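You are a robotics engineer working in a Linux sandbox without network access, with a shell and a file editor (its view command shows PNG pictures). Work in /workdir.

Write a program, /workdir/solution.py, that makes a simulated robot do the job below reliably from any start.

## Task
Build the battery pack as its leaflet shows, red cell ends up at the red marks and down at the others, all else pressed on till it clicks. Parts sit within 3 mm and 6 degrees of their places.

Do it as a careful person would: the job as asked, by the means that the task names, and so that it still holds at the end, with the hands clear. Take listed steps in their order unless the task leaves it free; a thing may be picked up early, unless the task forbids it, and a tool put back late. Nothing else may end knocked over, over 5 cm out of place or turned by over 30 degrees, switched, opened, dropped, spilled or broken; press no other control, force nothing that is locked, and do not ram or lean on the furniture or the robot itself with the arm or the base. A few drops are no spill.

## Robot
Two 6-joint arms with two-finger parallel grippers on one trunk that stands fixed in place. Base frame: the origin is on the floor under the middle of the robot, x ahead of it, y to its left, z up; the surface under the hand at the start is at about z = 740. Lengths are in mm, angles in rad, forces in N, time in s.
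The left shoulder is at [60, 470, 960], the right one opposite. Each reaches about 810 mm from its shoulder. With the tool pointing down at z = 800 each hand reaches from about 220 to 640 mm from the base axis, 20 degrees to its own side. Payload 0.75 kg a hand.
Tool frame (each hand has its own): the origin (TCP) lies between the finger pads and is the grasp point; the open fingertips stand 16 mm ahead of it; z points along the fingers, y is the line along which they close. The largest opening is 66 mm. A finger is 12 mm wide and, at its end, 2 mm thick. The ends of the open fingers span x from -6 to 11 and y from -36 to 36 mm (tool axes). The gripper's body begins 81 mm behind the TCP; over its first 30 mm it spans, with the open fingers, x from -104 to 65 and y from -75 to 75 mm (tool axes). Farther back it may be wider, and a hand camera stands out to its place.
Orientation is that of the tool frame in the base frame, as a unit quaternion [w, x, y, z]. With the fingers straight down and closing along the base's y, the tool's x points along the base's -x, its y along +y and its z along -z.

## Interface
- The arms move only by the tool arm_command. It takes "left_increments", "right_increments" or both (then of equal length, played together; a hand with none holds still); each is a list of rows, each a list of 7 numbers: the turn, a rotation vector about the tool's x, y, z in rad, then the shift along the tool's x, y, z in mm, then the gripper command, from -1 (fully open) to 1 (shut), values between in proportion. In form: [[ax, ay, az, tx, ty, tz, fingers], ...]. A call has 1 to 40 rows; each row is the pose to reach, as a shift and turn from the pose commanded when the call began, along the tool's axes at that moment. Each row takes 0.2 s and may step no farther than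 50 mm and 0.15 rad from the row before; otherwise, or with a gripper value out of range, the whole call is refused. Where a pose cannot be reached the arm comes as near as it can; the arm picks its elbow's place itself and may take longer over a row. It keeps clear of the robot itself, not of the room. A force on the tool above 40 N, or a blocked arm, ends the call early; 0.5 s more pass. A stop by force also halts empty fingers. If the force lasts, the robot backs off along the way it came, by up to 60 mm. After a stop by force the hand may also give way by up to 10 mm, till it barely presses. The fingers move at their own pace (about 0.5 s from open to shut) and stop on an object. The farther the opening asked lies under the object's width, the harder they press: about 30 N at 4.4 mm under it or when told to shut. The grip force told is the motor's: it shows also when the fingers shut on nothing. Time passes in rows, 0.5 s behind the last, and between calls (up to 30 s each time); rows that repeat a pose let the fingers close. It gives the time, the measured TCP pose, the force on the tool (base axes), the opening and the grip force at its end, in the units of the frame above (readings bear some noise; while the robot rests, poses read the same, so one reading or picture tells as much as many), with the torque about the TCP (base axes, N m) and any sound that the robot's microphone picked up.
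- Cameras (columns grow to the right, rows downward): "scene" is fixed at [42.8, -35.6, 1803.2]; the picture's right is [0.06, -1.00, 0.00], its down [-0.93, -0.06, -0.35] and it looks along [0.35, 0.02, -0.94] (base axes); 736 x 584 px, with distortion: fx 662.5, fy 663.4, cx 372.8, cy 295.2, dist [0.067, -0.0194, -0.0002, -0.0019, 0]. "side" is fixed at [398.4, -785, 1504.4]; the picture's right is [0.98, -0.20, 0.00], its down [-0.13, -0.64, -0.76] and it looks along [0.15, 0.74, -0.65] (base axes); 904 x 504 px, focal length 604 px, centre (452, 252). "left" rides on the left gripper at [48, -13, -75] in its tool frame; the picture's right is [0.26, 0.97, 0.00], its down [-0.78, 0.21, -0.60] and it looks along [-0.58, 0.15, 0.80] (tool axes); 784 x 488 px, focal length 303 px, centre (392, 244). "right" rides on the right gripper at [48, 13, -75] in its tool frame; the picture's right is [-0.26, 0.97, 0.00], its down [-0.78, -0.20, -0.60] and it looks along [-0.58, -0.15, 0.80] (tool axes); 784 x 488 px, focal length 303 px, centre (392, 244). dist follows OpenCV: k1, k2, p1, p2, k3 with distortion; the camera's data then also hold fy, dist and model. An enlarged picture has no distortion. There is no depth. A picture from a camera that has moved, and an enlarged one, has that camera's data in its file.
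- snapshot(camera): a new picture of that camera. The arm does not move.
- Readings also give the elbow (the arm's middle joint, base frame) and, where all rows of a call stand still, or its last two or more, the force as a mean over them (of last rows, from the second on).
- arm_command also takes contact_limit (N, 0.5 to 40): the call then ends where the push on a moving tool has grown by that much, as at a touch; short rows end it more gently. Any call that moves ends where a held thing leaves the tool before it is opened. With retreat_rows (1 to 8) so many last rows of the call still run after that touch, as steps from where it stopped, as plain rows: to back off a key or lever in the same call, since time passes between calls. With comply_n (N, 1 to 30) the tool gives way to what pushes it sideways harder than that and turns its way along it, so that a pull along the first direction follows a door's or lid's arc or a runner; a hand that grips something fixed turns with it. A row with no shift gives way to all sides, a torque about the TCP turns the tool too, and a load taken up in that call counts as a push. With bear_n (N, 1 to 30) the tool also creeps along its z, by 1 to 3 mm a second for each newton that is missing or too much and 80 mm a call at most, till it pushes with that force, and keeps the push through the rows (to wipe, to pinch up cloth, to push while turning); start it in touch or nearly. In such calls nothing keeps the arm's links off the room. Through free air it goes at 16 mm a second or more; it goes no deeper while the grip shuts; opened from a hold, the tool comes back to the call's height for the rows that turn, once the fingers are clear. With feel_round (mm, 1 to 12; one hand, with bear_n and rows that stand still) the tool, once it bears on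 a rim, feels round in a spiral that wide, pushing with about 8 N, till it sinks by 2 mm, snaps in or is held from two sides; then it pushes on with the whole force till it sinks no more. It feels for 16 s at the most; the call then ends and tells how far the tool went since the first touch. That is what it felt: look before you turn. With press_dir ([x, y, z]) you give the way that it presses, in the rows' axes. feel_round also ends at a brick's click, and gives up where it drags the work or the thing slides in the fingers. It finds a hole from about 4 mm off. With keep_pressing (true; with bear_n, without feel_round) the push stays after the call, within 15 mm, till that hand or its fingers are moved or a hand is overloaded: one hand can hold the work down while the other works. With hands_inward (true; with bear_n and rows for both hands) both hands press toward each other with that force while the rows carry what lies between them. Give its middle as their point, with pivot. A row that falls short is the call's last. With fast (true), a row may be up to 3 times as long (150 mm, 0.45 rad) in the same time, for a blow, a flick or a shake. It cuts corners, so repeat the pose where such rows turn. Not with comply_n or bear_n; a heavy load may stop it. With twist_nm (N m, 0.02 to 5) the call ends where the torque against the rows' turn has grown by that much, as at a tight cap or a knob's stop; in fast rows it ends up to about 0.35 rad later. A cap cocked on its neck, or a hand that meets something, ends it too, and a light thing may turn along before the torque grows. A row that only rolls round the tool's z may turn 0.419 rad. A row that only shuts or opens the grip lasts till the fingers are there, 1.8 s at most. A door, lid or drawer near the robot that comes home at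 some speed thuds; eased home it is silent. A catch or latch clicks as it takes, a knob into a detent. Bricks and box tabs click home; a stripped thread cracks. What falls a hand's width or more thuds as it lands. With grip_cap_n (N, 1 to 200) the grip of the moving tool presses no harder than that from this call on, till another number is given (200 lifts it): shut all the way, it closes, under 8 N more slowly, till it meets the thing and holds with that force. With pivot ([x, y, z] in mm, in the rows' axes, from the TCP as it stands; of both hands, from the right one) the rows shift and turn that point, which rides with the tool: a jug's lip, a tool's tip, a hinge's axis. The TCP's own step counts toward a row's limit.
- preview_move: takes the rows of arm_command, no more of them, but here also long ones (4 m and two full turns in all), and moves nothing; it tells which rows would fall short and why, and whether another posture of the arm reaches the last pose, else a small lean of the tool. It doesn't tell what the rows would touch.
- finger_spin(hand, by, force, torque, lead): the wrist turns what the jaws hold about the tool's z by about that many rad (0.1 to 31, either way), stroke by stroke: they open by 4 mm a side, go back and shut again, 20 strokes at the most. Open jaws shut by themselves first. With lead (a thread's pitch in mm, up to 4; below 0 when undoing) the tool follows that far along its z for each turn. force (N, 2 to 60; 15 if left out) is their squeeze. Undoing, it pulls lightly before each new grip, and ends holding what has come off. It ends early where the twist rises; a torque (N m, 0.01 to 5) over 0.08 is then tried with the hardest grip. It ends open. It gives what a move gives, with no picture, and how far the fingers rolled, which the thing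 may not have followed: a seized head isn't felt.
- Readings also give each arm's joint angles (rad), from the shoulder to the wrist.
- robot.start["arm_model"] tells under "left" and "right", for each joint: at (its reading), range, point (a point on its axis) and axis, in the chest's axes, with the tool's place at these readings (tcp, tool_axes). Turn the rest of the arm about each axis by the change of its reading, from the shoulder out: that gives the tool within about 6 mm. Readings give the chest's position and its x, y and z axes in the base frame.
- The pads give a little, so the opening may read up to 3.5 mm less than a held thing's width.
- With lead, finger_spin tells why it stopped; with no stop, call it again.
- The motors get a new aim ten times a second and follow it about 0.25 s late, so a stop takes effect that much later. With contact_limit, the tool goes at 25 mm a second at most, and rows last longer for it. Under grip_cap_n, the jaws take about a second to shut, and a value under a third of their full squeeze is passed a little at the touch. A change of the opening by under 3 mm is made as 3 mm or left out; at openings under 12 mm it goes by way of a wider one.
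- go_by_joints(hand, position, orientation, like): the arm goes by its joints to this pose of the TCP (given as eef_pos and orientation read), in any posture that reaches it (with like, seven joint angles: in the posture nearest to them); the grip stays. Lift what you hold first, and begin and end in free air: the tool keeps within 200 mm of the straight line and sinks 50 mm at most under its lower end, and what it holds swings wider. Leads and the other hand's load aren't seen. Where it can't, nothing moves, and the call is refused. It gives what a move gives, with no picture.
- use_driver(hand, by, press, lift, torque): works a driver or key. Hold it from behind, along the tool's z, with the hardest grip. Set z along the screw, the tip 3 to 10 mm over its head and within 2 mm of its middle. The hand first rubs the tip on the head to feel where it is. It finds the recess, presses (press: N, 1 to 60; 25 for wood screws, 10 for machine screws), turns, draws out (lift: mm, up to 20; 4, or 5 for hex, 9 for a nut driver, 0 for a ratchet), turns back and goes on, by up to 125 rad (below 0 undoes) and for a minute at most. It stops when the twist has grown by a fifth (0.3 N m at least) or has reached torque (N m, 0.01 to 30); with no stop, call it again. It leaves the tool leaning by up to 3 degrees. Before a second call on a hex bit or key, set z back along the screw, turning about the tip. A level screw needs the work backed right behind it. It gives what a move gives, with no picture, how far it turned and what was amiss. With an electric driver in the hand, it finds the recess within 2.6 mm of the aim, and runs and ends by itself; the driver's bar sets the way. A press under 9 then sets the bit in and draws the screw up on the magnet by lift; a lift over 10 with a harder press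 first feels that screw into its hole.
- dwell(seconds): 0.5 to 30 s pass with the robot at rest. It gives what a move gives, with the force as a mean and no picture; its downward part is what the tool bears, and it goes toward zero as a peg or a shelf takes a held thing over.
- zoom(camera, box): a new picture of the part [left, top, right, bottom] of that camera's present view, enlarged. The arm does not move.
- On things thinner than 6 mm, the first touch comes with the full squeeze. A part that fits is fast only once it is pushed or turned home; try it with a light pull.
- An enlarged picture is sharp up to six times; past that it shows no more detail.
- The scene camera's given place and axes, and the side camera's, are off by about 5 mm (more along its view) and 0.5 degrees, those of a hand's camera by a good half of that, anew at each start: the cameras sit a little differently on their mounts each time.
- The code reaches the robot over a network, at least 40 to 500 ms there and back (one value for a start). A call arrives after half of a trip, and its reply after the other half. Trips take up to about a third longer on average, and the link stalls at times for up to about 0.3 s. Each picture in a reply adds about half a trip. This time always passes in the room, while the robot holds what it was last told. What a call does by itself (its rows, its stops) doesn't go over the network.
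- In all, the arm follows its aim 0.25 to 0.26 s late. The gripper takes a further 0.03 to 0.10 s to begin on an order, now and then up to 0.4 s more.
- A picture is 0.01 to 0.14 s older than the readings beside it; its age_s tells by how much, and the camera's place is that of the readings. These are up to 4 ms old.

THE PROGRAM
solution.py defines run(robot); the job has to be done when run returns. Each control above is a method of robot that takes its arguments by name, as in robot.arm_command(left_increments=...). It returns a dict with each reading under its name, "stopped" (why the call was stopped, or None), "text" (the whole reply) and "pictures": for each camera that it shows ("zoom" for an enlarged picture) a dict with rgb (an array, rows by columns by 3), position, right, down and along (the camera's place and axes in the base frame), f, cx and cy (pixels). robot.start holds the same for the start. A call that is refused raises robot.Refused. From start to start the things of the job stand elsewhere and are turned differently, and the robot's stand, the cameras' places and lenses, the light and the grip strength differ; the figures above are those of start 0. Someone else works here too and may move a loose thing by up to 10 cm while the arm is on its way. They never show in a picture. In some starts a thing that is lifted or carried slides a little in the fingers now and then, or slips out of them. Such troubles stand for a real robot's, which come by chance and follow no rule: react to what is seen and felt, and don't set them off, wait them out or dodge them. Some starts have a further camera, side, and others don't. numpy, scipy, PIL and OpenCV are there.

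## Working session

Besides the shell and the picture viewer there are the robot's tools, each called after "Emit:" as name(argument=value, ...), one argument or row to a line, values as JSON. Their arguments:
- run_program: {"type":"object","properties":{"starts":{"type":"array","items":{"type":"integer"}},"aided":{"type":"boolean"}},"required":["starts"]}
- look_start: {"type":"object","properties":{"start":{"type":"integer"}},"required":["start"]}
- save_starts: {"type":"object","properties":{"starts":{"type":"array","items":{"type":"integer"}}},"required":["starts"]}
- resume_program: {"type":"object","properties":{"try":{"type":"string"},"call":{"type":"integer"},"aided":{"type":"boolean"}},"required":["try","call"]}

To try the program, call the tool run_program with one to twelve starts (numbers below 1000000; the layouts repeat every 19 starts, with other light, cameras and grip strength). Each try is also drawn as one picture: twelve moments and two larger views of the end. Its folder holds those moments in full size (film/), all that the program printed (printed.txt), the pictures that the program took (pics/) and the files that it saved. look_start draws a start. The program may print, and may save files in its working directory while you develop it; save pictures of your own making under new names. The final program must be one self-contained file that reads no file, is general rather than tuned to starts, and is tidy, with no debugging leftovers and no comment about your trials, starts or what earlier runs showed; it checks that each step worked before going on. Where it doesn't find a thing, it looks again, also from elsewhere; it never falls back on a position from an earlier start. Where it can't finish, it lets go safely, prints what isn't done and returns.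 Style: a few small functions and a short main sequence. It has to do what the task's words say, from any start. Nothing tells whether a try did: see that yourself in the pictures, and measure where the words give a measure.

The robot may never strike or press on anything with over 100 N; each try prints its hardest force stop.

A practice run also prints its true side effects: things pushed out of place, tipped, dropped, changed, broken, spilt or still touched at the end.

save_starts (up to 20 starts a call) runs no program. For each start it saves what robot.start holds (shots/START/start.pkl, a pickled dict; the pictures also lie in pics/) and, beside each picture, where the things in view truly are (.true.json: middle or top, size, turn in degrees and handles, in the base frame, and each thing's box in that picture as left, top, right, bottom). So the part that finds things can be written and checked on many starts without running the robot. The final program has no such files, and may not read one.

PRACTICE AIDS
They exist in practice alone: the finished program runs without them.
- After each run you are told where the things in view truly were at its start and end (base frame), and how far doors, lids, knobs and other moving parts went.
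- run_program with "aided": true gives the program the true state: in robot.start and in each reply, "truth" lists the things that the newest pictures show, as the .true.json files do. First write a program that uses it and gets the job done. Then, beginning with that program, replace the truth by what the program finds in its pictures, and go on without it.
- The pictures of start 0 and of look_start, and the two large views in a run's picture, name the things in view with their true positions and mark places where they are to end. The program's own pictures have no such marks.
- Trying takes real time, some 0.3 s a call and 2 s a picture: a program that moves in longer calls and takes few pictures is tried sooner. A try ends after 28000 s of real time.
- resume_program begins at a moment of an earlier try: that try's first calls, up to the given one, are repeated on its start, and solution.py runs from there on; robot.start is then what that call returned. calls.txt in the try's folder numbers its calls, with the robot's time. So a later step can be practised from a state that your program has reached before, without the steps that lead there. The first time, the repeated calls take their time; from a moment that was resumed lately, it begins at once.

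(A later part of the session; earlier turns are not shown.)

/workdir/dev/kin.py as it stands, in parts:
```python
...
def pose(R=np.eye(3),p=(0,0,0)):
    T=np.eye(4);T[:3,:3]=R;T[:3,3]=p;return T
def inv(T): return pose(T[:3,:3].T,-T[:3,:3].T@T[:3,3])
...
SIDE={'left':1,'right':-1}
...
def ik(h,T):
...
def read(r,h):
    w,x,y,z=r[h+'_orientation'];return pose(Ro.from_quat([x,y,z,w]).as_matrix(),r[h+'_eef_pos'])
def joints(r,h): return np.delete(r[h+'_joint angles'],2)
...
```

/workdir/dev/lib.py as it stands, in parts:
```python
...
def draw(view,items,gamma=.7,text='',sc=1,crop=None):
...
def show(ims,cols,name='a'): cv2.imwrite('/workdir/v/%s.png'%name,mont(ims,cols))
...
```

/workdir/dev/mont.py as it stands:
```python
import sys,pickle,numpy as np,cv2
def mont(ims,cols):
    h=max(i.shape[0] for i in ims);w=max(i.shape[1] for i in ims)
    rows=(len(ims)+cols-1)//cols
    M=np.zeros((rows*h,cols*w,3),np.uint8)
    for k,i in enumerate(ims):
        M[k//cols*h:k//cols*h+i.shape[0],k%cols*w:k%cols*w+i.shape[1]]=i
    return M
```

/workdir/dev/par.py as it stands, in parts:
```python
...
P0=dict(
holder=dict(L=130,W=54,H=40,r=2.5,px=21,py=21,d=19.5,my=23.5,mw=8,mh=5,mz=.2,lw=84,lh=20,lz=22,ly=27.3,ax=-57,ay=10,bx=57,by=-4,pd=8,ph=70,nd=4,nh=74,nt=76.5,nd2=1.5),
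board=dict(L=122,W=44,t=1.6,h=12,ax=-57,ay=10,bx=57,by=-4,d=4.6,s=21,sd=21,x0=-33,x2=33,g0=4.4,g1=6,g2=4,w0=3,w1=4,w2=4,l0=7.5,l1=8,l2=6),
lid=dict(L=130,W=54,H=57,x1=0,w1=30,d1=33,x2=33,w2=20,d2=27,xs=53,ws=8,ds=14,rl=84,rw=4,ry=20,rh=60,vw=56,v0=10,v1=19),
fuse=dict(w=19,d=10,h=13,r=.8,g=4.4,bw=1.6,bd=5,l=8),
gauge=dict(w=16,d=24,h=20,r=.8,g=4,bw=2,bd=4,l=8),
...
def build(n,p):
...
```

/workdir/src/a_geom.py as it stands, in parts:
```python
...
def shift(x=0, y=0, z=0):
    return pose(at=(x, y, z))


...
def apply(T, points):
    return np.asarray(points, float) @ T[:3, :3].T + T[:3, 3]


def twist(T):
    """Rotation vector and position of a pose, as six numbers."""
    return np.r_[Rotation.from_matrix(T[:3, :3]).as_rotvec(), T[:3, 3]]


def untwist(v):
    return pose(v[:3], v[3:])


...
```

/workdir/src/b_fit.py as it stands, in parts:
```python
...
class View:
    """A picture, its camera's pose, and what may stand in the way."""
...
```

```bash
cd /workdir/dev && cat > an6b.py <<'E'
from lib import *
import par
from par import build,P0
P=dict(P0['holder']);P.update(L=130,W=54,H=44,r=3,d=20.4,my=23.25,mw=8.75,mh=5,mz=.2,lw=88.3,lh=14,lz=25.4,ly=27.2,pd=7.7,ph=72.5,nd=3.7,nh=76.8,nt=80.8,nd2=1)
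H=build('holder',P)
out=pickle.load(open('an6.pkl','rb'))
ims=[]
for s,i in((1,0),(1,3),(1,45),(4,3)):
    f=sorted(glob.glob('/workdir/runs/006_start%d/pics/*_zoom.png'%s))[i]
    p=json.load(open(f[:-4]+'.json'));p['rgb']=cv2.imread(f)[:,:,::-1].copy();v=View(p)
    ims.append(draw(v,[(H,out[s][i]['T'])],text=str(i)))
show(ims,2)
for s in (1,4):
  for r in out[s][:70]:
    e=r['e'];import kin
    M=kin.read(e['r'],'right');C=e['cmd']['right'];G=e.get('goal',C)
    print(e['tag'],apply(r['T'],[0,0,44]).round(1),'read-goal',(M[:3,3]-G[:3,3]).round(1),(twist(M@inv(G))[:3]/DEG).round(1),'cmd-read',(C[:3,3]-M[:3,3]).round(1))
E
python an6b.py | cut -c1-150
```

```text
arrive [508.8 -28.4 792.5] read-goal [-1.4  1.3  4.2] [ 0.9  0.2 -0.2] cmd-read [ 1.4 -1.3 -4.2]
same [508.9 -28.4 792.8] read-goal [-1.7  1.7  3.3] [ 0.9  0.2 -0.2] cmd-read [ 1.7 -1.7 -3.3]
same [508.4 -28.4 793.1] read-goal [-0.7  0.7  3.6] [ 0.6 -0.1 -0.2] cmd-read [ 0.7 -0.7 -3.6]
same [508.4 -28.5 793.2] read-goal [-0.7  0.3  3.4] [ 0.5 -0.1 -0.2] cmd-read [ 0.7 -0.3 -3.4]
same [508.5 -28.4 793.2] read-goal [-0.7  0.3  3.3] [ 0.5 -0.1 -0.2] cmd-read [ 0.7 -0.3 -3.3]
same [508.7 -28.4 792.8] read-goal [-0.7  0.3  3.2] [ 0.4 -0.1 -0.2] cmd-read [ 0.7 -0.3 -3.2]
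same [508.7 -28.4 793.2] read-goal [-0.7  0.3  3.1] [ 0.5 -0.1 -0.1] cmd-read [ 0.7 -0.3 -3.1]
same [508.7 -28.4 793. ] read-goal [-0.6  0.2  3. ] [ 0.5 -0.1 -0.1] cmd-read [ 0.6 -0.2 -3. ]
same [508.7 -28.4 793.1] read-goal [-0.7  0.2  2.9] [ 0.5 -0.1 -0.1] cmd-read [ 0.7 -0.2 -2.9]
dwell [508.7 -28.4 793. ] read-goal [-0.7  0.2  2.7] [ 0.4 -0.1 -0.1] cmd-read [ 0.7 -0.2 -2.7]
dwell [508.7 -28.5 792.8] read-goal [-0.7  0.2  2.5] [ 0.4 -0.1 -0.1] cmd-read [ 0.7 -0.2 -2.5]
dwell [508.7 -28.5 793.1] read-goal [-0.9  0.3  2.3] [ 0.4 -0.1 -0.1] cmd-read [ 0.9 -0.3 -2.3]
same10 [508.7 -28.5 793. ] read-goal [-0.9  0.2  2.1] [ 0.3 -0.1 -0.3] cmd-read [ 0.9 -0.2 -2.1]
same10 [508.4 -28.5 793.2] read-goal [-1.   0.2  1.8] [ 0.3  0.  -0.2] cmd-read [ 1.  -0.2 -1.8]
same10 [508.4 -28.5 793.2] read-goal [-0.9  0.2  1.6] [ 0.3  0.  -0.2] cmd-read [ 0.9 -0.2 -1.6]
int [508.4 -28.5 793.3] read-goal [-0.9  0.2  1.5] [ 0.3  0.  -0.2] cmd-read [ 1.6 -0.4 -2.6]
int [508.5 -28.6 793.3] read-goal [-0.9  0.2  1.3] [0.  0.  0.2] cmd-read [ 2.2 -0.6 -3.4]
int [508.6 -28.5 793. ] read-goal [-0.9  0.1 -0.1] [-0.1  0.1  0.2] cmd-read [ 2.8 -0.6 -2.9]
int [508.7 -28.6 793.1] read-goal [-0.2 -0.1 -0.1] [-0.3  0.1  0. ] cmd-read [ 2.8 -0.5 -2.8]
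int [508.7 -28.6 793.1] read-goal [ 0.9  1.1 -0.2] [0.  0.  0.1] cmd-read [ 1.8 -1.7 -2.6]
int [508.7 -28.6 793.1] read-goal [ 0.9  1.  -0.5] [0.  0.  0.1] cmd-read [ 1.2 -2.3 -2.1]
int [508.5 -28.7 793.1] read-goal [ 1.2 -1.5 -3. ] [-0.2 -0.1 -0.3] cmd-read [ 0.3 -0.6  0.8]
int [508.4 -28.4 793.1] read-goal [-2.2 -1.3  1.7] [-0.1  0.1 -0.3] cmd-read [ 1.9  0.3 -0.3]
int [508.7 -28.6 793.1] read-goal [-0.8  0.5  3.9] [ 0.3 -0.1 -0.3] cmd-read [ 2.1 -0.6 -3.7]
int [508.8 -28.9 793.3] read-goal [0.5 0.7 3.9] [ 0.4 -0.3  0.2] cmd-read [ 1.4 -1.2 -6.4]
int [508.4 -29.  793.1] read-goal [ 0.3 -0.3 -0.5] [-0.   0.   0.4] cmd-read [ 1.2 -0.7 -4.7]
int [508.5 -28.7 793. ] read-goal [ 0.5 -0.8 -1.2] [ 0.  -0.1 -0.1] cmd-read [ 0.8 -0.  -3.6]
int [508.6 -28.7 792.9] read-goal [ 0.3 -1.3 -1.5] [-0.1  0.  -0.3] cmd-read [ 0.7  1.  -2.4]
int [508.8 -28.5 793.2] read-goal [-0.4 -0.9 -1.6] [-0.3  0.4  0.1] cmd-read [ 1.2  1.5 -1.2]
int [508.8 -29.  792.7] read-goal [ 0.1 -1.5  0.8] [0.1 0.1 0. ] cmd-read [ 1.   1.8 -2.5]
int [508.9 -28.9 793.1] read-goal [-0.1 -1.1 -0.5] [-0.   0.1 -0. ] cmd-read [ 1.1  2.4 -1.7]
int [508.9 -28.6 793. ] read-goal [0.3 0.3 0.4] [0.1 0.  0. ] cmd-read [ 0.8  1.8 -2.3]
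int [508.9 -28.6 792.9] read-goal [ 0.6  0.7 -0.1] [0.1 0.  0. ] cmd-read [ 0.3  1.1 -2. ]
int [508.9 -28.6 793.1] read-goal [ 0.6  0.7 -0.1] [0.1 0.  0. ] cmd-read [-0.1  0.6 -1.9]
int [508.8 -28.7 793.1] read-goal [ 0.6  0.7 -0.2] [0.1 0.  0. ] cmd-read [-0.5  0.1 -1.7]
int [508.4 -28.8 793.1] read-goal [ 0.2 -0.5 -2.1] [-0.1  0.  -0.3] cmd-read [-0.5  0.8  0.4]
int [508.7 -28.5 793.3] read-goal [  0.5   0.4 -15.8] [-0.8  0.4 -0.2] cmd-read [-0.1  1.1 12.6]
int [508.4 -28.4 793.2] read-goal [-0.5  1.1 -4.4] [-0.6  0.4  0.2] cmd-read [ 0.6  0.1 12.2]
int [508.6 -28.6 793.3] read-goal [-1.5  0.  -2. ] [-0.3  0.1  0.2] cmd-read [ 1.9  0.4 12.9]
int [508.5 -28.4 793.2] read-goal [-1.3  0.1 -0.6] [-0.2  0.   0.2] cmd-read [ 2.8  0.3 13. ]
int [508.4 -28.4 793.2] read-goal [-1.3  0.1 -0.2] [-0.3  0.   0.4] cmd-read [ 3.7  0.2 13. ]
int [508.5 -28.5 793.4] read-goal [ 0.5 -0.8  0.4] [ 0.3  0.  -0.3] cmd-read [ 2.8  1.  12.6]
int [508.5 -28.5 793.4] read-goal [ 0.6 -0.7  0.8] [ 0.3  0.  -0.3] cmd-read [ 2.4  1.5 11.9]
up [508.5 -28.1 792.6] read-goal [ -1.9  -2.3 -17.1] [-0.8  1.3 -0.3] cmd-read [ 1.9  2.3 17.1]
down [508.5 -28.3 792.3] read-goal [ -2.1  -1.9 -11.6] [-0.6  1.3 -0.4] cmd-read [ 2.1  1.9 11.6]
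down [508.5 -28.3 792.3] read-goal [-0.4 -0.8 -5.6] [-0.2  0.8 -0.1] cmd-read [0.4 0.8 5.6]
down [508.5 -28.4 792.6] read-goal [-0.2 -1.3 -3.2] [-0.2  0.5 -0.2] cmd-read [0.2 1.3 3.2]
down [508.7 -28.5 792.4] read-goal [-0.  -1.1  0.1] [ 0.   0.1 -0.2] cmd-read [ 0.   1.1 -0.1]
down [508.6 -28.5 792.4] read-goal [ 0.4 -0.6  4.4] [ 0.3  0.  -0.3] cmd-read [-0.4  0.6 -4.4]
down [508.5 -28.5 792.3] read-goal [1.1 0.3 7.4] [ 0.5 -0.2 -0.2] cmd-read [-1.1 -0.3 -7.4]
down [508.7 -28.5 792.4] read-goal [1.1 0.  7.5] [ 0.5 -0.2 -0.2] cmd-read [-1.1 -0.  -7.5]
down [508.6 -28.5 793. ] read-goal [0.7 0.  7.3] [ 0.6 -0.1 -0.3] cmd-read [-0.7 -0.  -7.3]
up [508.  -28.2 792.4] read-goal [ -2.7  -3.4 -16.8] [-1.1  1.1 -0. ] cmd-read [ 2.7  3.4 16.8]
down [508.5 -28.2 792.4] read-goal [ -2.3  -2.9 -10.6] [-0.8  1.  -0.1] cmd-read [ 2.3  2.9 10.6]
down [508.7 -28.4 792.4] read-goal [-0.9 -1.5 -4.4] [-0.3  0.6 -0. ] cmd-read [0.9 1.5 4.4]
down [508.8 -28.5 792.4] read-goal [-0.4 -0.4  0.5] [ 0.   0.2 -0.1] cmd-read [ 0.4  0.4 -0.5]
down [508.6 -28.4 792.2] read-goal [0.4 0.1 5.4] [ 0.3 -0.  -0. ] cmd-read [-0.4 -0.1 -5.4]
down [508.7 -28.5 792.4] read-goal [ 0.5 -0.3  7.4] [ 0.5 -0.1 -0.1] cmd-read [-0.5  0.3 -7.4]
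down [508.6 -28.3 792.4] read-goal [0.6 0.1 7.8] [ 0.6 -0.2 -0.1] cmd-read [-0.6 -0.1 -7.8]
down [508.7 -28.4 792.5] read-goal [0.8 0.4 7.1] [ 0.4 -0.1 -0.1] cmd-read [-0.8 -0.4 -7.1]
down [508.8 -28.4 792.8] read-goal [1.2 0.7 6.6] [ 0.4 -0.1 -0.2] cmd-read [-1.2 -0.7 -6.6]
up [508.5 -28.1 792.4] read-goal [ -1.6  -1.9 -17.4] [-1.   1.1  0.1] cmd-read [ 1.6  1.9 17.4]
down [508.4 -28.2 792.3] read-goal [ -1.1  -1.  -10.1] [-0.6  1.  -0. ] cmd-read [ 1.1  1.  10.1]
down [508.6 -28.3 792.4] read-goal [-0.8 -0.7 -6.1] [-0.4  0.8 -0.2] cmd-read [0.8 0.7 6.1]
down [508.6 -28.4 792.2] read-goal [-0.  -0.1 -1.5] [-0.1  0.4 -0.1] cmd-read [0.  0.1 1.5]
down [508.7 -28.3 792.3] read-goal [0.3 0.4 3.2] [ 0.1  0.1 -0.1] cmd-read [-0.3 -0.4 -3.2]
down [508.9 -28.4 792.4] read-goal [-0.1 -0.1  4.3] [ 0.3  0.  -0.2] cmd-read [ 0.1  0.1 -4.3]
down [508.9 -28.7 792.4] read-goal [-0.   0.2  7.2] [ 0.6 -0.2  0. ] cmd-read [ 0.  -0.2 -7.2]
down [508.8 -28.6 793.2] read-goal [0.3 0.3 5.9] [ 0.4 -0.1 -0.1] cmd-read [-0.3 -0.3 -5.9]
down [508.7 -28.5 793. ] read-goal [0.5 0.3 6.1] [ 0.4  0.  -0.1] cmd-read [-0.5 -0.3 -6.1]
arrive [510.6 -38.8 800.7] read-goal [-1.9  1.6  3. ] [ 0.4  0.2 -0.3] cmd-read [ 1.9 -1.6 -3. ]
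same [510.6 -38.8 800.7] read-goal [-1.6  1.7  3. ] [ 0.5  0.1 -0.1] cmd-read [ 1.6 -1.7 -3. ]
same [510.6 -38.8 800.6] read-goal [-1.5  1.6  2.9] [ 0.5  0.1 -0.1] cmd-read [ 1.5 -1.6 -2.9]
same [510.6 -38.8 800.7] read-goal [-1.5  1.6  2.7] [ 0.5  0.1 -0.1] cmd-read [ 1.5 -1.6 -2.7]
same [510.6 -38.7 800.7] read-goal [-1.4  1.6  2.6] [ 0.5  0.1 -0.1] cmd-read [ 1.4 -1.6 -2.6]
same [510.7 -38.7 800.9] read-goal [-1.4  1.6  2.5] [ 0.4  0.1 -0.1] cmd-read [ 1.4 -1.6 -2.5]
same [510.8 -38.6 800.9] read-goal [-1.4  1.5  2.6] [ 0.4  0.  -0.1] cmd-read [ 1.4 -1.5 -2.6]
same [510.8 -38.6 800.9] read-goal [-1.3  1.6  2.5] [0.4 0.  0. ] cmd-read [ 1.3 -1.6 -2.5]
same [510.7 -38.6 800.9] read-goal [-1.2  1.6  2.5] [0.4 0.  0. ] cmd-read [ 1.2 -1.6 -2.5]
dwell [510.7 -38.6 800.9] read-goal [-1.1  1.6  2.4] [0.4 0.  0. ] cmd-read [ 1.1 -1.6 -2.4]
dwell [510.7 -38.7 800.9] read-goal [-1.   1.6  2.3] [0.4 0.  0. ] cmd-read [ 1.  -1.6 -2.3]
dwell [510.7 -38.7 800.8] read-goal [-0.9  1.6  2.1] [0.4 0.  0. ] cmd-read [ 0.9 -1.6 -2.1]
same10 [510.6 -38.8 800.9] read-goal [-0.8  1.5  1.9] [0.4 0.  0. ] cmd-read [ 0.8 -1.5 -1.9]
same10 [510.6 -38.8 800.9] read-goal [-0.8  1.5  1.7] [ 0.4  0.  -0.1] cmd-read [ 0.8 -1.5 -1.7]
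same10 [510.7 -38.8 800.9] read-goal [-0.7  1.4  1.5] [ 0.4  0.1 -0.1] cmd-read [ 0.7 -1.4 -1.5]
int [510.5 -38.6 800.8] read-goal [-0.4  1.3  1.6] [ 0.3  0.  -0. ] cmd-read [ 0.9 -2.3 -2.6]
int [510.7 -38.7 800.9] read-goal [0.3 0.1 1.7] [-0.1 -0.1 -0. ] cmd-read [ 0.5 -2.1 -3.8]
int [510.6 -38.7 801. ] read-goal [ 0.5 -0.1  1.7] [-0.2 -0.2  0.1] cmd-read [ 0.1 -2.  -4.9]
int [510.5 -38.7 801. ] read-goal [0.6 0.3 0.7] [0.2 0.  0.1] cmd-read [-0.3 -2.3 -5.1]
int [510.7 -38.8 800.8] read-goal [ 0.1 -0.4 -0.9] [0.1 0.1 0. ] cmd-read [-0.3 -1.8 -4. ]
int [510.6 -38.7 800.9] read-goal [-0.  -0.6 -1.3] [0.1 0.1 0. ] cmd-read [-0.2 -1.4 -2.9]
int [510.6 -39.  800.8] read-goal [ 0.3 -0.9 -1.3] [-0.  0. -0.] cmd-read [-0.5 -0.7 -2. ]
int [510.4 -38.6 800.9] read-goal [-3.  -0.9  0.3] [-0.3  0.1  0. ] cmd-read [ 1.7 -0.1 -1.1]
int [510.7 -38.7 801. ] read-goal [-1.3  0.9  0.9] [-0.2  0.   0.1] cmd-read [ 2.1 -1.3 -1.9]
int [510.6 -38.7 801.3] read-goal [ 0.3 -0.7  0.3] [-0.3  0.   0. ] cmd-read [ 1.4 -0.3 -1.9]
int [510.9 -38.9 801.2] read-goal [1.2 1.2 0.9] [ 0.2 -0.2  0.3] cmd-read [ 0.3 -1.7 -2.7]
int [510.8 -38.8 801.1] read-goal [0.6 0.  0.1] [-0.  0. -0.] cmd-read [ 0.1 -1.4 -2.5]
int [510.8 -38.8 801.2] read-goal [ 0.6 -0.3 -0.1] [-0.1  0.  -0. ] cmd-read [-0.3 -1.1 -2.4]
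int [510.8 -38.8 801.1] read-goal [ 0.6 -0.3 -0.2] [ 0.   0.  -0.1] cmd-read [-0.7 -0.9 -2.2]
int [510.7 -38.6 801.1] read-goal [ 0.7 -3.2 -0.2] [ 0.1  0.  -0.4] cmd-read [-1.2  1.3 -2. ]
int [510.8 -38.7 800.8] read-goal [-1.1 -1.2 -0.2] [ 0.2  0.  -0.3] cmd-read [ 0.1  1.5 -1.8]
int [510.8 -38.7 801.1] read-goal [-0.2 -0.5 -0.5] [-0.  0. -0.] cmd-read [-0.   1.6 -1.4]
int [510.6 -38.7 801. ] read-goal [ 0.2  0.  -0. ] [-0.1 -0.1  0.1] cmd-read [-0.3  1.4 -1.5]
int [510.6 -38.6 801. ] read-goal [0.3 0.2 0.1] [-0.1 -0.1  0.1] cmd-read [-0.5  1.2 -1.5]
int [510.7 -38.6 801. ] read-goal [0.4 0.3 0.1] [-0.1 -0.1  0.1] cmd-read [-0.8  0.9 -1.6]
int [510.7 -38.5 801. ] read-goal [-0.4  0.7 -0.3] [ 0.1  0.1 -0.1] cmd-read [-0.3  0.3 -1.2]
int [510.8 -38.6 801. ] read-goal [  1.3   2.5 -12.5] [-0.3  0.6 -0. ] cmd-read [-0.8 -1.1  8.2]
int [510.5 -38.8 801.1] read-goal [-0.1 -0.9 -9. ] [-0.9  0.6 -0.2] cmd-read [-0.3  0.5 13.5]
int [510.4 -38.7 800.7] read-goal [-0.5 -0.3 -2.5] [-0.1  0.1  0.1] cmd-read [ 0.2  0.5 13.3]
int [510.4 -38.7 800.7] read-goal [-0.5 -0.4 -2.2] [-0.1  0.1  0.2] cmd-read [ 0.5  0.8 14.8]
int [510.6 -39.  801.1] read-goal [-0.8 -0.5 -1.5] [-0.2  0.1  0.1] cmd-read [ 1.2  1.2 15.7]
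int [510.5 -38.8 800.9] read-goal [-0.7 -0.8 -1. ] [-0.2  0.1  0.1] cmd-read [ 1.7  1.8 16.2]
int [510.6 -38.6 800.9] read-goal [-0.8 -0.9 -0.2] [-0.2  0.1  0.1] cmd-read [ 2.3  2.4 16.2]
up [509.5 -38.6 800.5] read-goal [ -2.2  -1.4 -18.3] [-1.2  1.2  0. ] cmd-read [ 2.2  1.4 18.3]
down [509.9 -38.7 800.6] read-goal [ -2.1  -0.8 -12.3] [-1.   1.2  0.1] cmd-read [ 2.1  0.8 12.3]
down [509.9 -38.9 800.4] read-goal [-1.   0.4 -6. ] [-0.5  0.9  0. ] cmd-read [ 1.  -0.4  6. ]
down [509.7 -38.9 800.8] read-goal [-0.2  1.4 -1.7] [-0.   0.5  0. ] cmd-read [ 0.2 -1.4  1.7]
down [509.9 -38.9 800.7] read-goal [0.5 2.1 2.7] [0.3 0.1 0.1] cmd-read [-0.5 -2.1 -2.7]
down [510.  -39.1 800.7] read-goal [0.8 2.4 6.3] [ 0.6 -0.   0.1] cmd-read [-0.8 -2.4 -6.3]
down [510.2 -39.2 800.7] read-goal [0.5 2.1 6.9] [ 0.7 -0.1  0.1] cmd-read [-0.5 -2.1 -6.9]
down [510.4 -38.8 800.8] read-goal [1.1 2.4 7.5] [ 0.6 -0.1 -0.1] cmd-read [-1.1 -2.4 -7.5]
down [510.6 -38.9 800.7] read-goal [1.5 2.7 7.5] [ 0.6 -0.1 -0.1] cmd-read [-1.5 -2.7 -7.5]
up [509.8 -38.6 800.5] read-goal [ -2.2  -1.6 -18.6] [-1.2  1.3  0. ] cmd-read [ 2.2  1.6 18.6]
down [509.8 -38.6 800.6] read-goal [ -2.   -1.  -12.6] [-1.1  1.2 -0. ] cmd-read [ 2.   1.  12.6]
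down [509.7 -39.  800.8] read-goal [-0.4  0.9 -6.3] [-0.4  0.7  0. ] cmd-read [ 0.4 -0.9  6.3]
down [509.9 -38.8 800.7] read-goal [-0.1  1.3 -2. ] [-0.   0.4  0. ] cmd-read [ 0.1 -1.3  2. ]
down [510.1 -39.  800.8] read-goal [0.3 1.3 1.6] [ 0.2  0.2 -0. ] cmd-read [-0.3 -1.3 -1.6]
down [509.9 -38.7 800.9] read-goal [0.6 1.6 5.8] [ 0.5  0.  -0.1] cmd-read [-0.6 -1.6 -5.8]
down [510.1 -38.9 800.7] read-goal [0.6 1.4 6.6] [ 0.5  0.  -0.1] cmd-read [-0.6 -1.4 -6.6]
down [510.3 -38.9 800.8] read-goal [0.9 1.8 7.5] [ 0.6 -0.1 -0.1] cmd-read [-0.9 -1.8 -7.5]
down [510.4 -38.9 800.7] read-goal [1.4 2.5 7.6] [ 0.7 -0.1  0.1] cmd-read [-1.4 -2.5 -7.6]
up [509.7 -38.4 800.7] read-goal [ -2.   -1.5 -18.5] [-1.2  1.3  0. ] cmd-read [ 2.   1.5 18.5]
down [509.9 -38.7 800.7] read-goal [ -1.3  -0.9 -12.2] [-1.   1.2  0. ] cmd-read [ 1.3  0.9 12.2]
down [509.8 -38.8 800.7] read-goal [-0.1  0.6 -6.3] [-0.4  0.7  0. ] cmd-read [ 0.1 -0.6  6.3]
down [509.7 -38.9 800.7] read-goal [-0.1  0.8 -2.9] [-0.1  0.5 -0. ] cmd-read [ 0.1 -0.8  2.9]
down [510.1 -38.9 800.6] read-goal [0.5 1.1 1.5] [ 0.1  0.2 -0.1] cmd-read [-0.5 -1.1 -1.5]
down [510.  -38.9 800.7] read-goal [0.8 1.6 5.1] [ 0.5  0.  -0.1] cmd-read [-0.8 -1.6 -5.1]
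down [510.  -38.9 800.8] read-goal [1.4 2.1 7.5] [ 0.6 -0.1  0. ] cmd-read [-1.4 -2.1 -7.5]
down [510.4 -38.9 800.8] read-goal [1.4 2.  8.2] [ 0.6 -0.1 -0.1] cmd-read [-1.4 -2.  -8.2]
down [510.5 -39.  800.6] read-goal [1.5 1.8 8.4] [ 0.6 -0.2 -0.2] cmd-read [-1.5 -1.8 -8.4]
```

View /workdir/v/a.png

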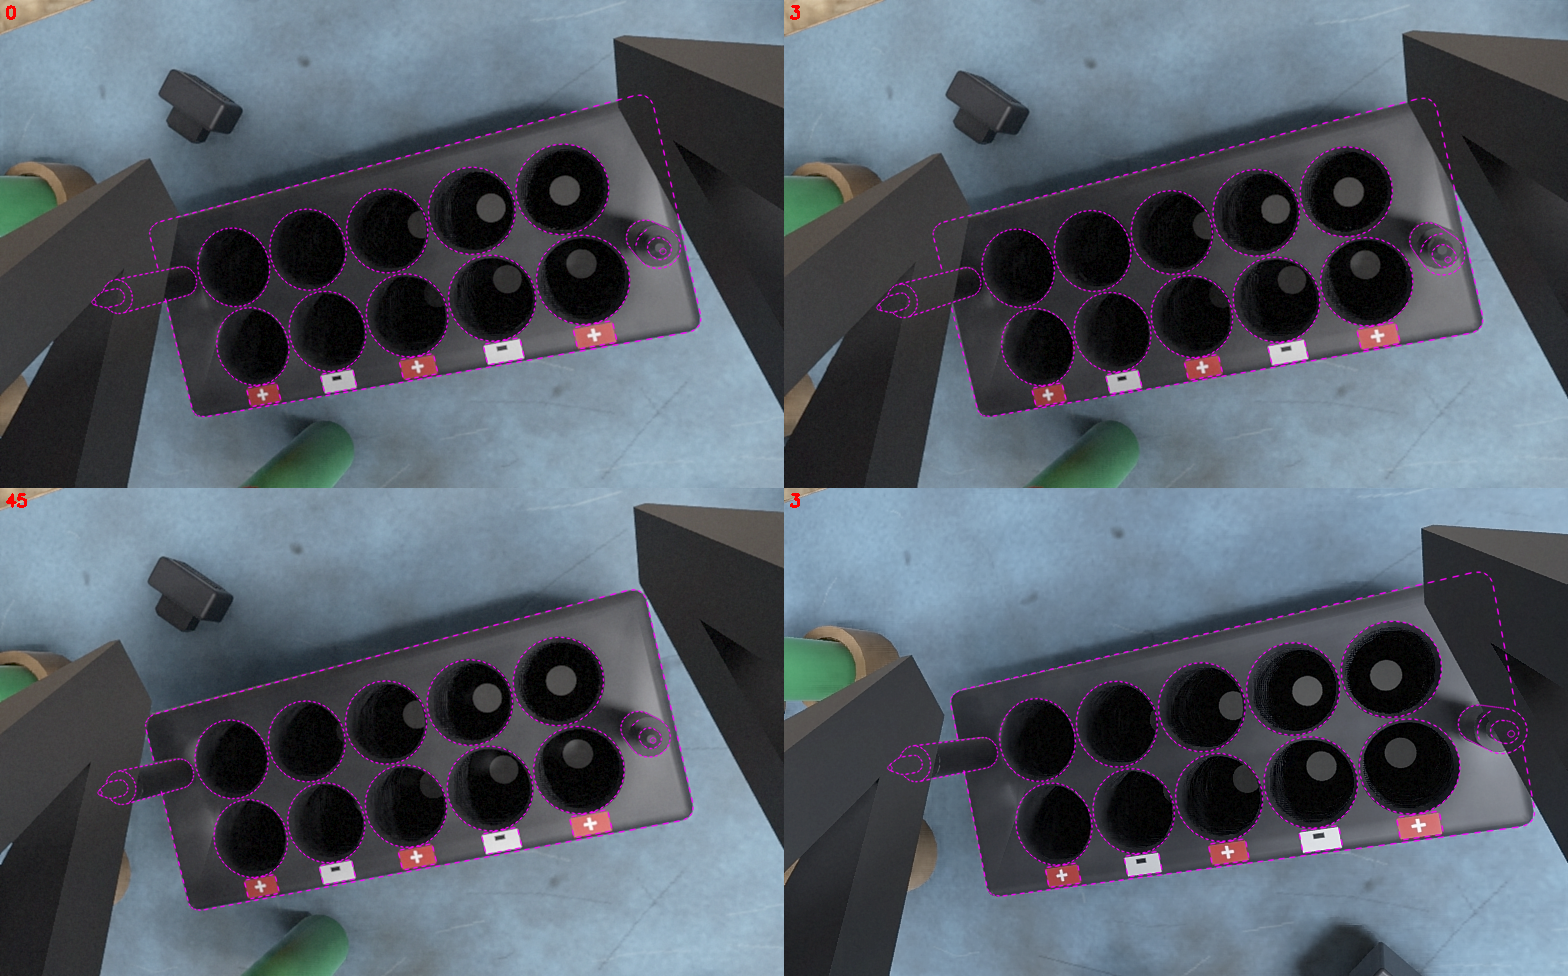

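```bash
cd /workdir/dev && cat > an6c.py <<'E'
from lib import *
from scipy.optimize import least_squares
import kin
out=pickle.load(open('an6.pkl','rb'))
def chain(h,q,geo=np.zeros((7,6))):
    s=-kin.SIDE[h]
    steps=[((60,-470*s,960),Z*s*q[0]),((0,0,0),Y*q[1]),((60,0,300),Y*(q[2]-np.pi/2)),((200,0,0),X*s*q[3]),((100,0,0),Y*q[4]),((70,0,0),X*s*q[5])]
    T=np.eye(4);fr=[]
    for i,(p,r) in enumerate(steps): T=T@shift(*p)@untwist(geo[i])@pose(r);fr.append(T)
    return T@pose(kin.R0,(129.7,0,0)),fr
def torques(h,q):
    s=-kin.SIDE[h];T,fr=chain(h,q)
    ax=[Z*s,Y,Y,X*s,Y,X*s]
    ms=[(1,.8,(20,0,210)),(2,.32,(100,0,0)),(3,.41,(50,0,0)),(4,.11,(45,0,10)),(5,.6,(40,0,15))]
    t=np.zeros(6)
    for j in range(6):
        for i,m,c in ms:
            if i>=j: t[j]+=np.cross(apply(fr[i],c)-fr[j][:3,3],-Z*m*9.81e-3)@(fr[j][:3,:3]@ax[j])
    return t
for s in (1,4):
    R=[r for r in out[s] if r['e']['tag'] in('rand','arrive')]
    for r in R:
        M=kin.read(r['e']['r'],'right');r['M']=M;r['q']=kin.ik('right',M);r['tau']=torques('right',r['q'])
        r['obs']=inv(r['cam'])@r['T'];r['mount']=inv(M)@r['cam']
        r['L']=np.linalg.cholesky(np.linalg.inv(np.linalg.inv(r['info'])+np.diag(np.r_[[(.15*DEG)**2]*3,[.01]*3]))).T
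    print('fk check',np.abs([kin.joints(r['e']['r'],'right')-r['q'] for r in R]).max(0)/DEG)
    def res(x,raw=False):
        off,comp,mount,H,geo,sg,ecc=x[:6],x[6:12],x[12:18],x[18:24],x[24:60].reshape(6,6),x[60:66],x[66:78].reshape(2,6)
        o=[]
        for r in R:
            T,_=chain('right',r['q']+off+comp*r['tau']+sg*np.tanh(r['tau']/.02)+ecc[0]*np.sin(r['q'])+ecc[1]*np.cos(r['q']),geo)
            d=inv(r['obs'])@inv(T@r['mount']@untwist(mount))@pose(-Z*np.pi/2,(514,-30,751))@untwist(H)
            o.append(np.r_[twist(d)[:3]/DEG,apply(d,[0,0,44])-[0,0,44]] if raw else r['L']@twist(d))
        return np.array(o)
    a=DEG
    base=dict(off=[2*a]*6,comp=[1e-9]*6,mount=[.5*a]*3+[3]*3,H=[1e-9,1e-9,.1,20,20,1e-6],geo=[1e-9]*36,sg=[1e-9]*6,ecc=[1e-9]*12)
    for name,ch in [('off',{}),('off+comp',dict(comp=[1e-9,a,a,3*a,3*a,3*a])),('off+comp+sg',dict(comp=[1e-9,a,a,3*a,3*a,3*a],sg=[a]*6)),('comp+ecc',dict(comp=[1e-9,a,a,3*a,3*a,3*a],ecc=[a]*12)),('comp+geo',dict(comp=[1e-9,a,a,3*a,3*a,3*a],geo=([.3*a]*3+[1]*3)*6)),('all',dict(comp=[1e-9,a,a,3*a,3*a,3*a],geo=([.3*a]*3+[1]*3)*6,sg=[a]*6,ecc=[a]*12))]:
        sg=np.concatenate(list({**base,**ch}.values()));free=sg>1e-5
        def full(y): x=np.zeros(len(sg));x[free]=y*sg[free];return x
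        y=least_squares(lambda y:np.r_[res(full(y)).ravel(),y],np.zeros(free.sum()),loss='soft_l1').x;x=full(y)
        e=res(x,True);print(s,name,'rms',np.sqrt((e**2).mean(0)),'max',abs(e).max(0))
        print('   off',x[:6]/DEG,'comp',x[6:12]/DEG,'mount',x[12:15]/DEG,x[15:18],'H',x[20]/DEG,x[21:23],'sg',x[60:66]/DEG)
    print(np.array([r['tau'] for r in R[:5]]))
E
time python an6c.py
```

```text
fk check [0.07 0.29 0.54 0.41 0.21 0.36]
1 off rms [0.55 0.25 0.08 0.54 0.65 1.03] max [2.23 0.63 0.18 2.87 3.83 5.87]
   off [-0.02  0.31 -0.42 -0.74  1.38  3.4 ] comp [0. 0. 0. 0. 0. 0.] mount [0.37 0.15 0.09] [-0.4   1.41 -3.57] H -0.7549017490162817 [ 1.86 -3.47] sg [0. 0. 0. 0. 0. 0.]
1 off+comp rms [0.55 0.25 0.09 0.53 0.65 1.02] max [2.21 0.63 0.2  2.83 3.87 5.75]
   off [-0.03  0.17 -0.18 -0.73  1.4   3.4 ] comp [ 0.    0.01 -0.06  0.1  -0.02  0.57] mount [0.37 0.14 0.08] [-0.36  1.31 -3.35] H -0.7487923703635005 [ 1.9  -3.55] sg [0. 0. 0. 0. 0. 0.]
1 off+comp+sg rms [0.55 0.25 0.09 0.53 0.67 1.01] max [2.19 0.63 0.2  2.76 3.99 5.73]
   off [-0.03  0.17 -0.28 -0.74  1.39  3.36] comp [ 0.    0.01 -0.01  0.33 -0.02  0.17] mount [0.37 0.13 0.11] [-0.35  1.35 -3.44] H -0.7516619100983021 [ 1.89 -3.52] sg [-0.    0.04 -0.07 -0.06 -0.02  0.03]
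1 comp+ecc rms [0.54 0.26 0.08 0.49 0.64 0.94] max [2.19 0.62 0.2  2.62 3.71 5.26]
   off [-0.36  0.22 -0.31 -0.69  1.56  3.46] comp [ 0.    0.05  0.05  0.12  0.03 -0.48] mount [0.37 0.15 0.09] [-0.29  1.   -2.47] H -0.5307219818925127 [ 0.   -5.63] sg [0. 0. 0. 0. 0. 0.]
1 comp+geo rms [0.45 0.21 0.07 0.53 0.64 0.94] max [1.85 0.69 0.13 2.97 3.78 5.41]
   off [-0.06  0.09 -0.33 -0.76  1.31  2.72] comp [ 0.   -0.03 -0.04 -0.07 -0.11 -0.66] mount [ 0.34 -0.05  0.16] [-0.76  0.76 -2.01] H -0.39665340747587413 [ 0.97 -2.57] sg [0. 0. 0. 0. 0. 0.]
1 all rms [0.44 0.22 0.07 0.48 0.61 0.9 ] max [1.8  0.65 0.14 2.62 3.55 5.11]
   off [ 0.04 -0.18 -0.77 -0.67  1.63  2.8 ] comp [ 0.    0.05  0.19 -0.22 -0.1  -0.78] mount [ 0.34 -0.02  0.13] [-0.79  0.89 -2.07] H -0.4311467986782942 [ 2.85 -3.3 ] sg [-0.   -0.04 -0.18 -0.03 -0.02  0.01]
[[ 0.    8.19  3.49  0.17  0.21 -0.01]
 [ 0.    7.56  3.42  0.1   0.15 -0.02]
 [ 0.    6.96  3.29 -0.01  0.39  0.06]
 [ 0.    8.78  3.66 -0.12  0.26 -0.01]
 [ 0.    8.79  3.63 -0.06  0.24  0.  ]]Traceback (most recent call last):
  File "/workdir/dev/an6c.py", line 23, in <module>
    M=kin.read(r['e']['r'],'right');r['M']=M;r['q']=kin.ik('right',M);r['tau']=torques('right',r['q'])
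                                                                               ~~~~~~~^^^^^^^^^^^^^^^^
  File "/workdir/dev/an6c.py", line 12, in torques
    s=-kin.SIDE[h];T,fr=chain(h,q)
                        ~~~~~^^^^^
  File "/workdir/dev/an6c.py", line 7, in chain
    steps=[((60,-470*s,960),Z*s*q[0]),((0,0,0),Y*q[1]),((60,0,300),Y*(q[2]-np.pi/2)),((200,0,0),X*s*q[3]),((100,0,0),Y*q[4]),((70,0,0),X*s*q[5])]
                                ~^^^
TypeError: 'NoneType' object is not subscriptable

real	0m41.488s
user	0m45.327s
sys	0m0.055s
```

```bash
cd /workdir/dev && python - <<'E'
import re
s=open('an6c.py').read()
s=s.replace("r['q']=kin.ik('right',M);","r['q']=kin.joints(r['e']['r'],'right');r['fix']=inv(chain('right',r['q'])[0])@M;")
s=s.replace("inv(T@r['mount']@untwist(mount))","inv(T@r['fix']@r['mount']@untwist(mount))")
s=s.replace("print('fk check',np.abs([kin.joints(r['e']['r'],'right')-r['q'] for r in R]).max(0)/DEG)","f=np.array([twist(r['fix']) for r in R]);f[:,:3]/=DEG;print('fix',f.mean(0),f.std(0))")
s=s.replace("np.sqrt((e**2).mean(0))","np.sqrt((e**2).mean(0)),'med',np.median(abs(e),0)*1.48")
s=s.replace("    print(np.array([r['tau'] for r in R[:5]]))","        if name=='off' and 0: print(e)")
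open('an6c.py','w').write(s)
E
time python an6c.py
```

```text
fix [-0.01 -0.04  0.04 -0.01  0.   -0.3 ] [0.07 0.06 0.05 0.33 0.43 0.33]
1 off rms [0.56 0.25 0.08 0.55 0.66 1.03] med [0.25 0.27 0.07 0.24 0.11 0.23] max [2.23 0.64 0.18 2.9  3.88 5.87]
   off [-0.02  0.3  -0.41 -0.75  1.38  3.29] comp [0. 0. 0. 0. 0. 0.] mount [0.37 0.08 0.18] [-0.29  1.4  -3.56] H -0.7561772835369984 [ 1.86 -3.46] sg [0. 0. 0. 0. 0. 0.]
1 off+comp rms [0.55 0.25 0.09 0.53 0.66 1.02] med [0.23 0.26 0.06 0.24 0.12 0.24] max [2.21 0.63 0.19 2.87 3.9  5.76]
   off [-0.03  0.18 -0.19 -0.74  1.4   3.24] comp [ 0.    0.01 -0.06  0.08 -0.01  0.53] mount [0.37 0.04 0.21] [-0.21  1.32 -3.36] H -0.7482009589913172 [ 1.88 -3.53] sg [0. 0. 0. 0. 0. 0.]
1 off+comp+sg rms [0.55 0.25 0.09 0.53 0.68 1.01] med [0.21 0.26 0.06 0.28 0.09 0.21] max [2.2  0.64 0.19 2.8  4.01 5.74]
   off [-0.03  0.18 -0.28 -0.74  1.39  3.17] comp [ 0.    0.01 -0.01  0.31 -0.01  0.3 ] mount [0.37 0.01 0.27] [-0.19  1.35 -3.44] H -0.7485551475724629 [ 1.85 -3.49] sg [-0.    0.05 -0.07 -0.06 -0.02  0.02]
1 comp+ecc rms [0.54 0.26 0.08 0.5  0.65 0.95] med [0.25 0.2  0.07 0.22 0.13 0.25] max [2.19 0.63 0.2  2.66 3.75 5.29]
   off [-0.41  0.2  -0.28 -0.7   1.56  3.28] comp [ 0.    0.05  0.03  0.12  0.04 -0.39] mount [0.37 0.04 0.24] [-0.14  0.99 -2.44] H -0.4941568103864149 [-0.32 -5.89] sg [0. 0. 0. 0. 0. 0.]
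1 comp+geo rms [0.45 0.22 0.07 0.53 0.65 0.94] med [0.17 0.18 0.06 0.19 0.15 0.2 ] max [1.85 0.69 0.13 2.99 3.82 5.42]
   off [-0.07  0.07 -0.35 -0.76  1.32  2.61] comp [ 0.   -0.03 -0.04 -0.09 -0.12 -0.7 ] mount [ 0.34 -0.11  0.25] [-0.67  0.78 -2.03] H -0.4014825411085518 [ 0.91 -2.48] sg [0. 0. 0. 0. 0. 0.]
1 all rms [0.44 0.22 0.07 0.49 0.62 0.9 ] med [0.19 0.19 0.05 0.16 0.12 0.18] max [1.8  0.66 0.14 2.66 3.6  5.13]
   off [-0.   -0.2  -0.73 -0.68  1.6   2.65] comp [ 0.    0.06  0.18 -0.22 -0.09 -0.44] mount [ 0.34 -0.1   0.25] [-0.67  0.87 -2.03] H -0.397804682486208 [ 2.58 -3.57] sg [-0.   -0.05 -0.18 -0.03 -0.02  0.  ]
fix [ 0.01 -0.05  0.06 -0.12 -0.01 -0.41] [0.06 0.06 0.06 0.36 0.39 0.33]
4 off rms [0.53 0.2  0.06 0.29 0.26 0.42] med [0.17 0.14 0.06 0.2  0.2  0.41] max [2.24 0.68 0.17 0.72 0.91 1.06]
   off [ 0.29  0.12 -0.03 -1.15 -0.92  1.77] comp [0. 0. 0. 0. 0. 0.] mount [ 0.18 -0.27  0.48] [ 0.42 -1.85  6.97] H -0.418933225861151 [1.75 1.28] sg [0. 0. 0. 0. 0. 0.]
4 off+comp rms [0.51 0.22 0.05 0.24 0.22 0.34] med [0.14 0.14 0.05 0.17 0.19 0.29] max [2.17 0.7  0.13 0.64 0.65 1.27]
   off [ 0.28 -0.32  0.41 -1.12 -0.9   2.07] comp [ 0.    0.04 -0.08  0.25 -0.03 -0.19] mount [ 0.19 -0.07  0.18] [ 0.04 -2.01  7.3 ] H -0.35990260180477873 [2.08 0.91] sg [0. 0. 0. 0. 0. 0.]
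4 off+comp+sg rms [0.51 0.23 0.05 0.24 0.23 0.34] med [0.15 0.14 0.06 0.22 0.2  0.29] max [2.15 0.71 0.12 0.62 0.71 1.31]
   off [ 0.28 -0.24  0.23 -1.12 -0.9   2.07] comp [ 0.    0.04 -0.04  0.43 -0.08  1.85] mount [ 0.19 -0.05  0.16] [-0.01 -2.01  7.26] H -0.34813894604082246 [2.09 0.91] sg [ 0.   -0.06  0.06 -0.04  0.   -0.09]
4 comp+ecc rms [0.51 0.23 0.06 0.24 0.19 0.35] med [0.16 0.14 0.05 0.16 0.18 0.28] max [2.16 0.68 0.16 0.65 0.48 1.38]
   off [-0.07  0.13 -0.1  -1.07 -0.42  2.04] comp [ 0.   -0.05  0.1   0.43 -0.11  0.67] mount [ 0.17 -0.12  0.27] [ 0.24 -2.28  7.73] H -0.1596130800555515 [ 0.12 -1.23] sg [0. 0. 0. 0. 0. 0.]
4 comp+geo rms [0.45 0.18 0.09 0.18 0.18 0.3 ] med [0.18 0.12 0.09 0.19 0.15 0.2 ] max [1.94 0.58 0.18 0.48 0.5  1.13]
   off [ 0.23 -0.71  0.43 -1.05 -0.87  1.76] comp [ 0.    0.04 -0.09  0.09 -0.09 -1.37] mount [ 0.16 -0.15  0.12] [-0.23 -1.49  6.35] H -0.04324532557057375 [2.65 0.27] sg [0. 0. 0. 0. 0. 0.]
4 all rms [0.45 0.18 0.09 0.16 0.19 0.3 ] med [0.14 0.13 0.08 0.14 0.18 0.16] max [1.93 0.61 0.24 0.45 0.6  1.19]
   off [ 0.05 -0.04 -0.24 -1.04 -0.35  1.79] comp [ 0.   -0.05  0.16  0.29 -0.31  0.49] mount [ 0.18 -0.14  0.13] [-0.14 -1.79  6.67] H 0.0785928966639018 [ 0.99 -0.3 ] sg [-0.   -0.01 -0.06 -0.04  0.02 -0.01]
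real	1m9.668s
user	1m16.578s
sys	0m0.055s
```

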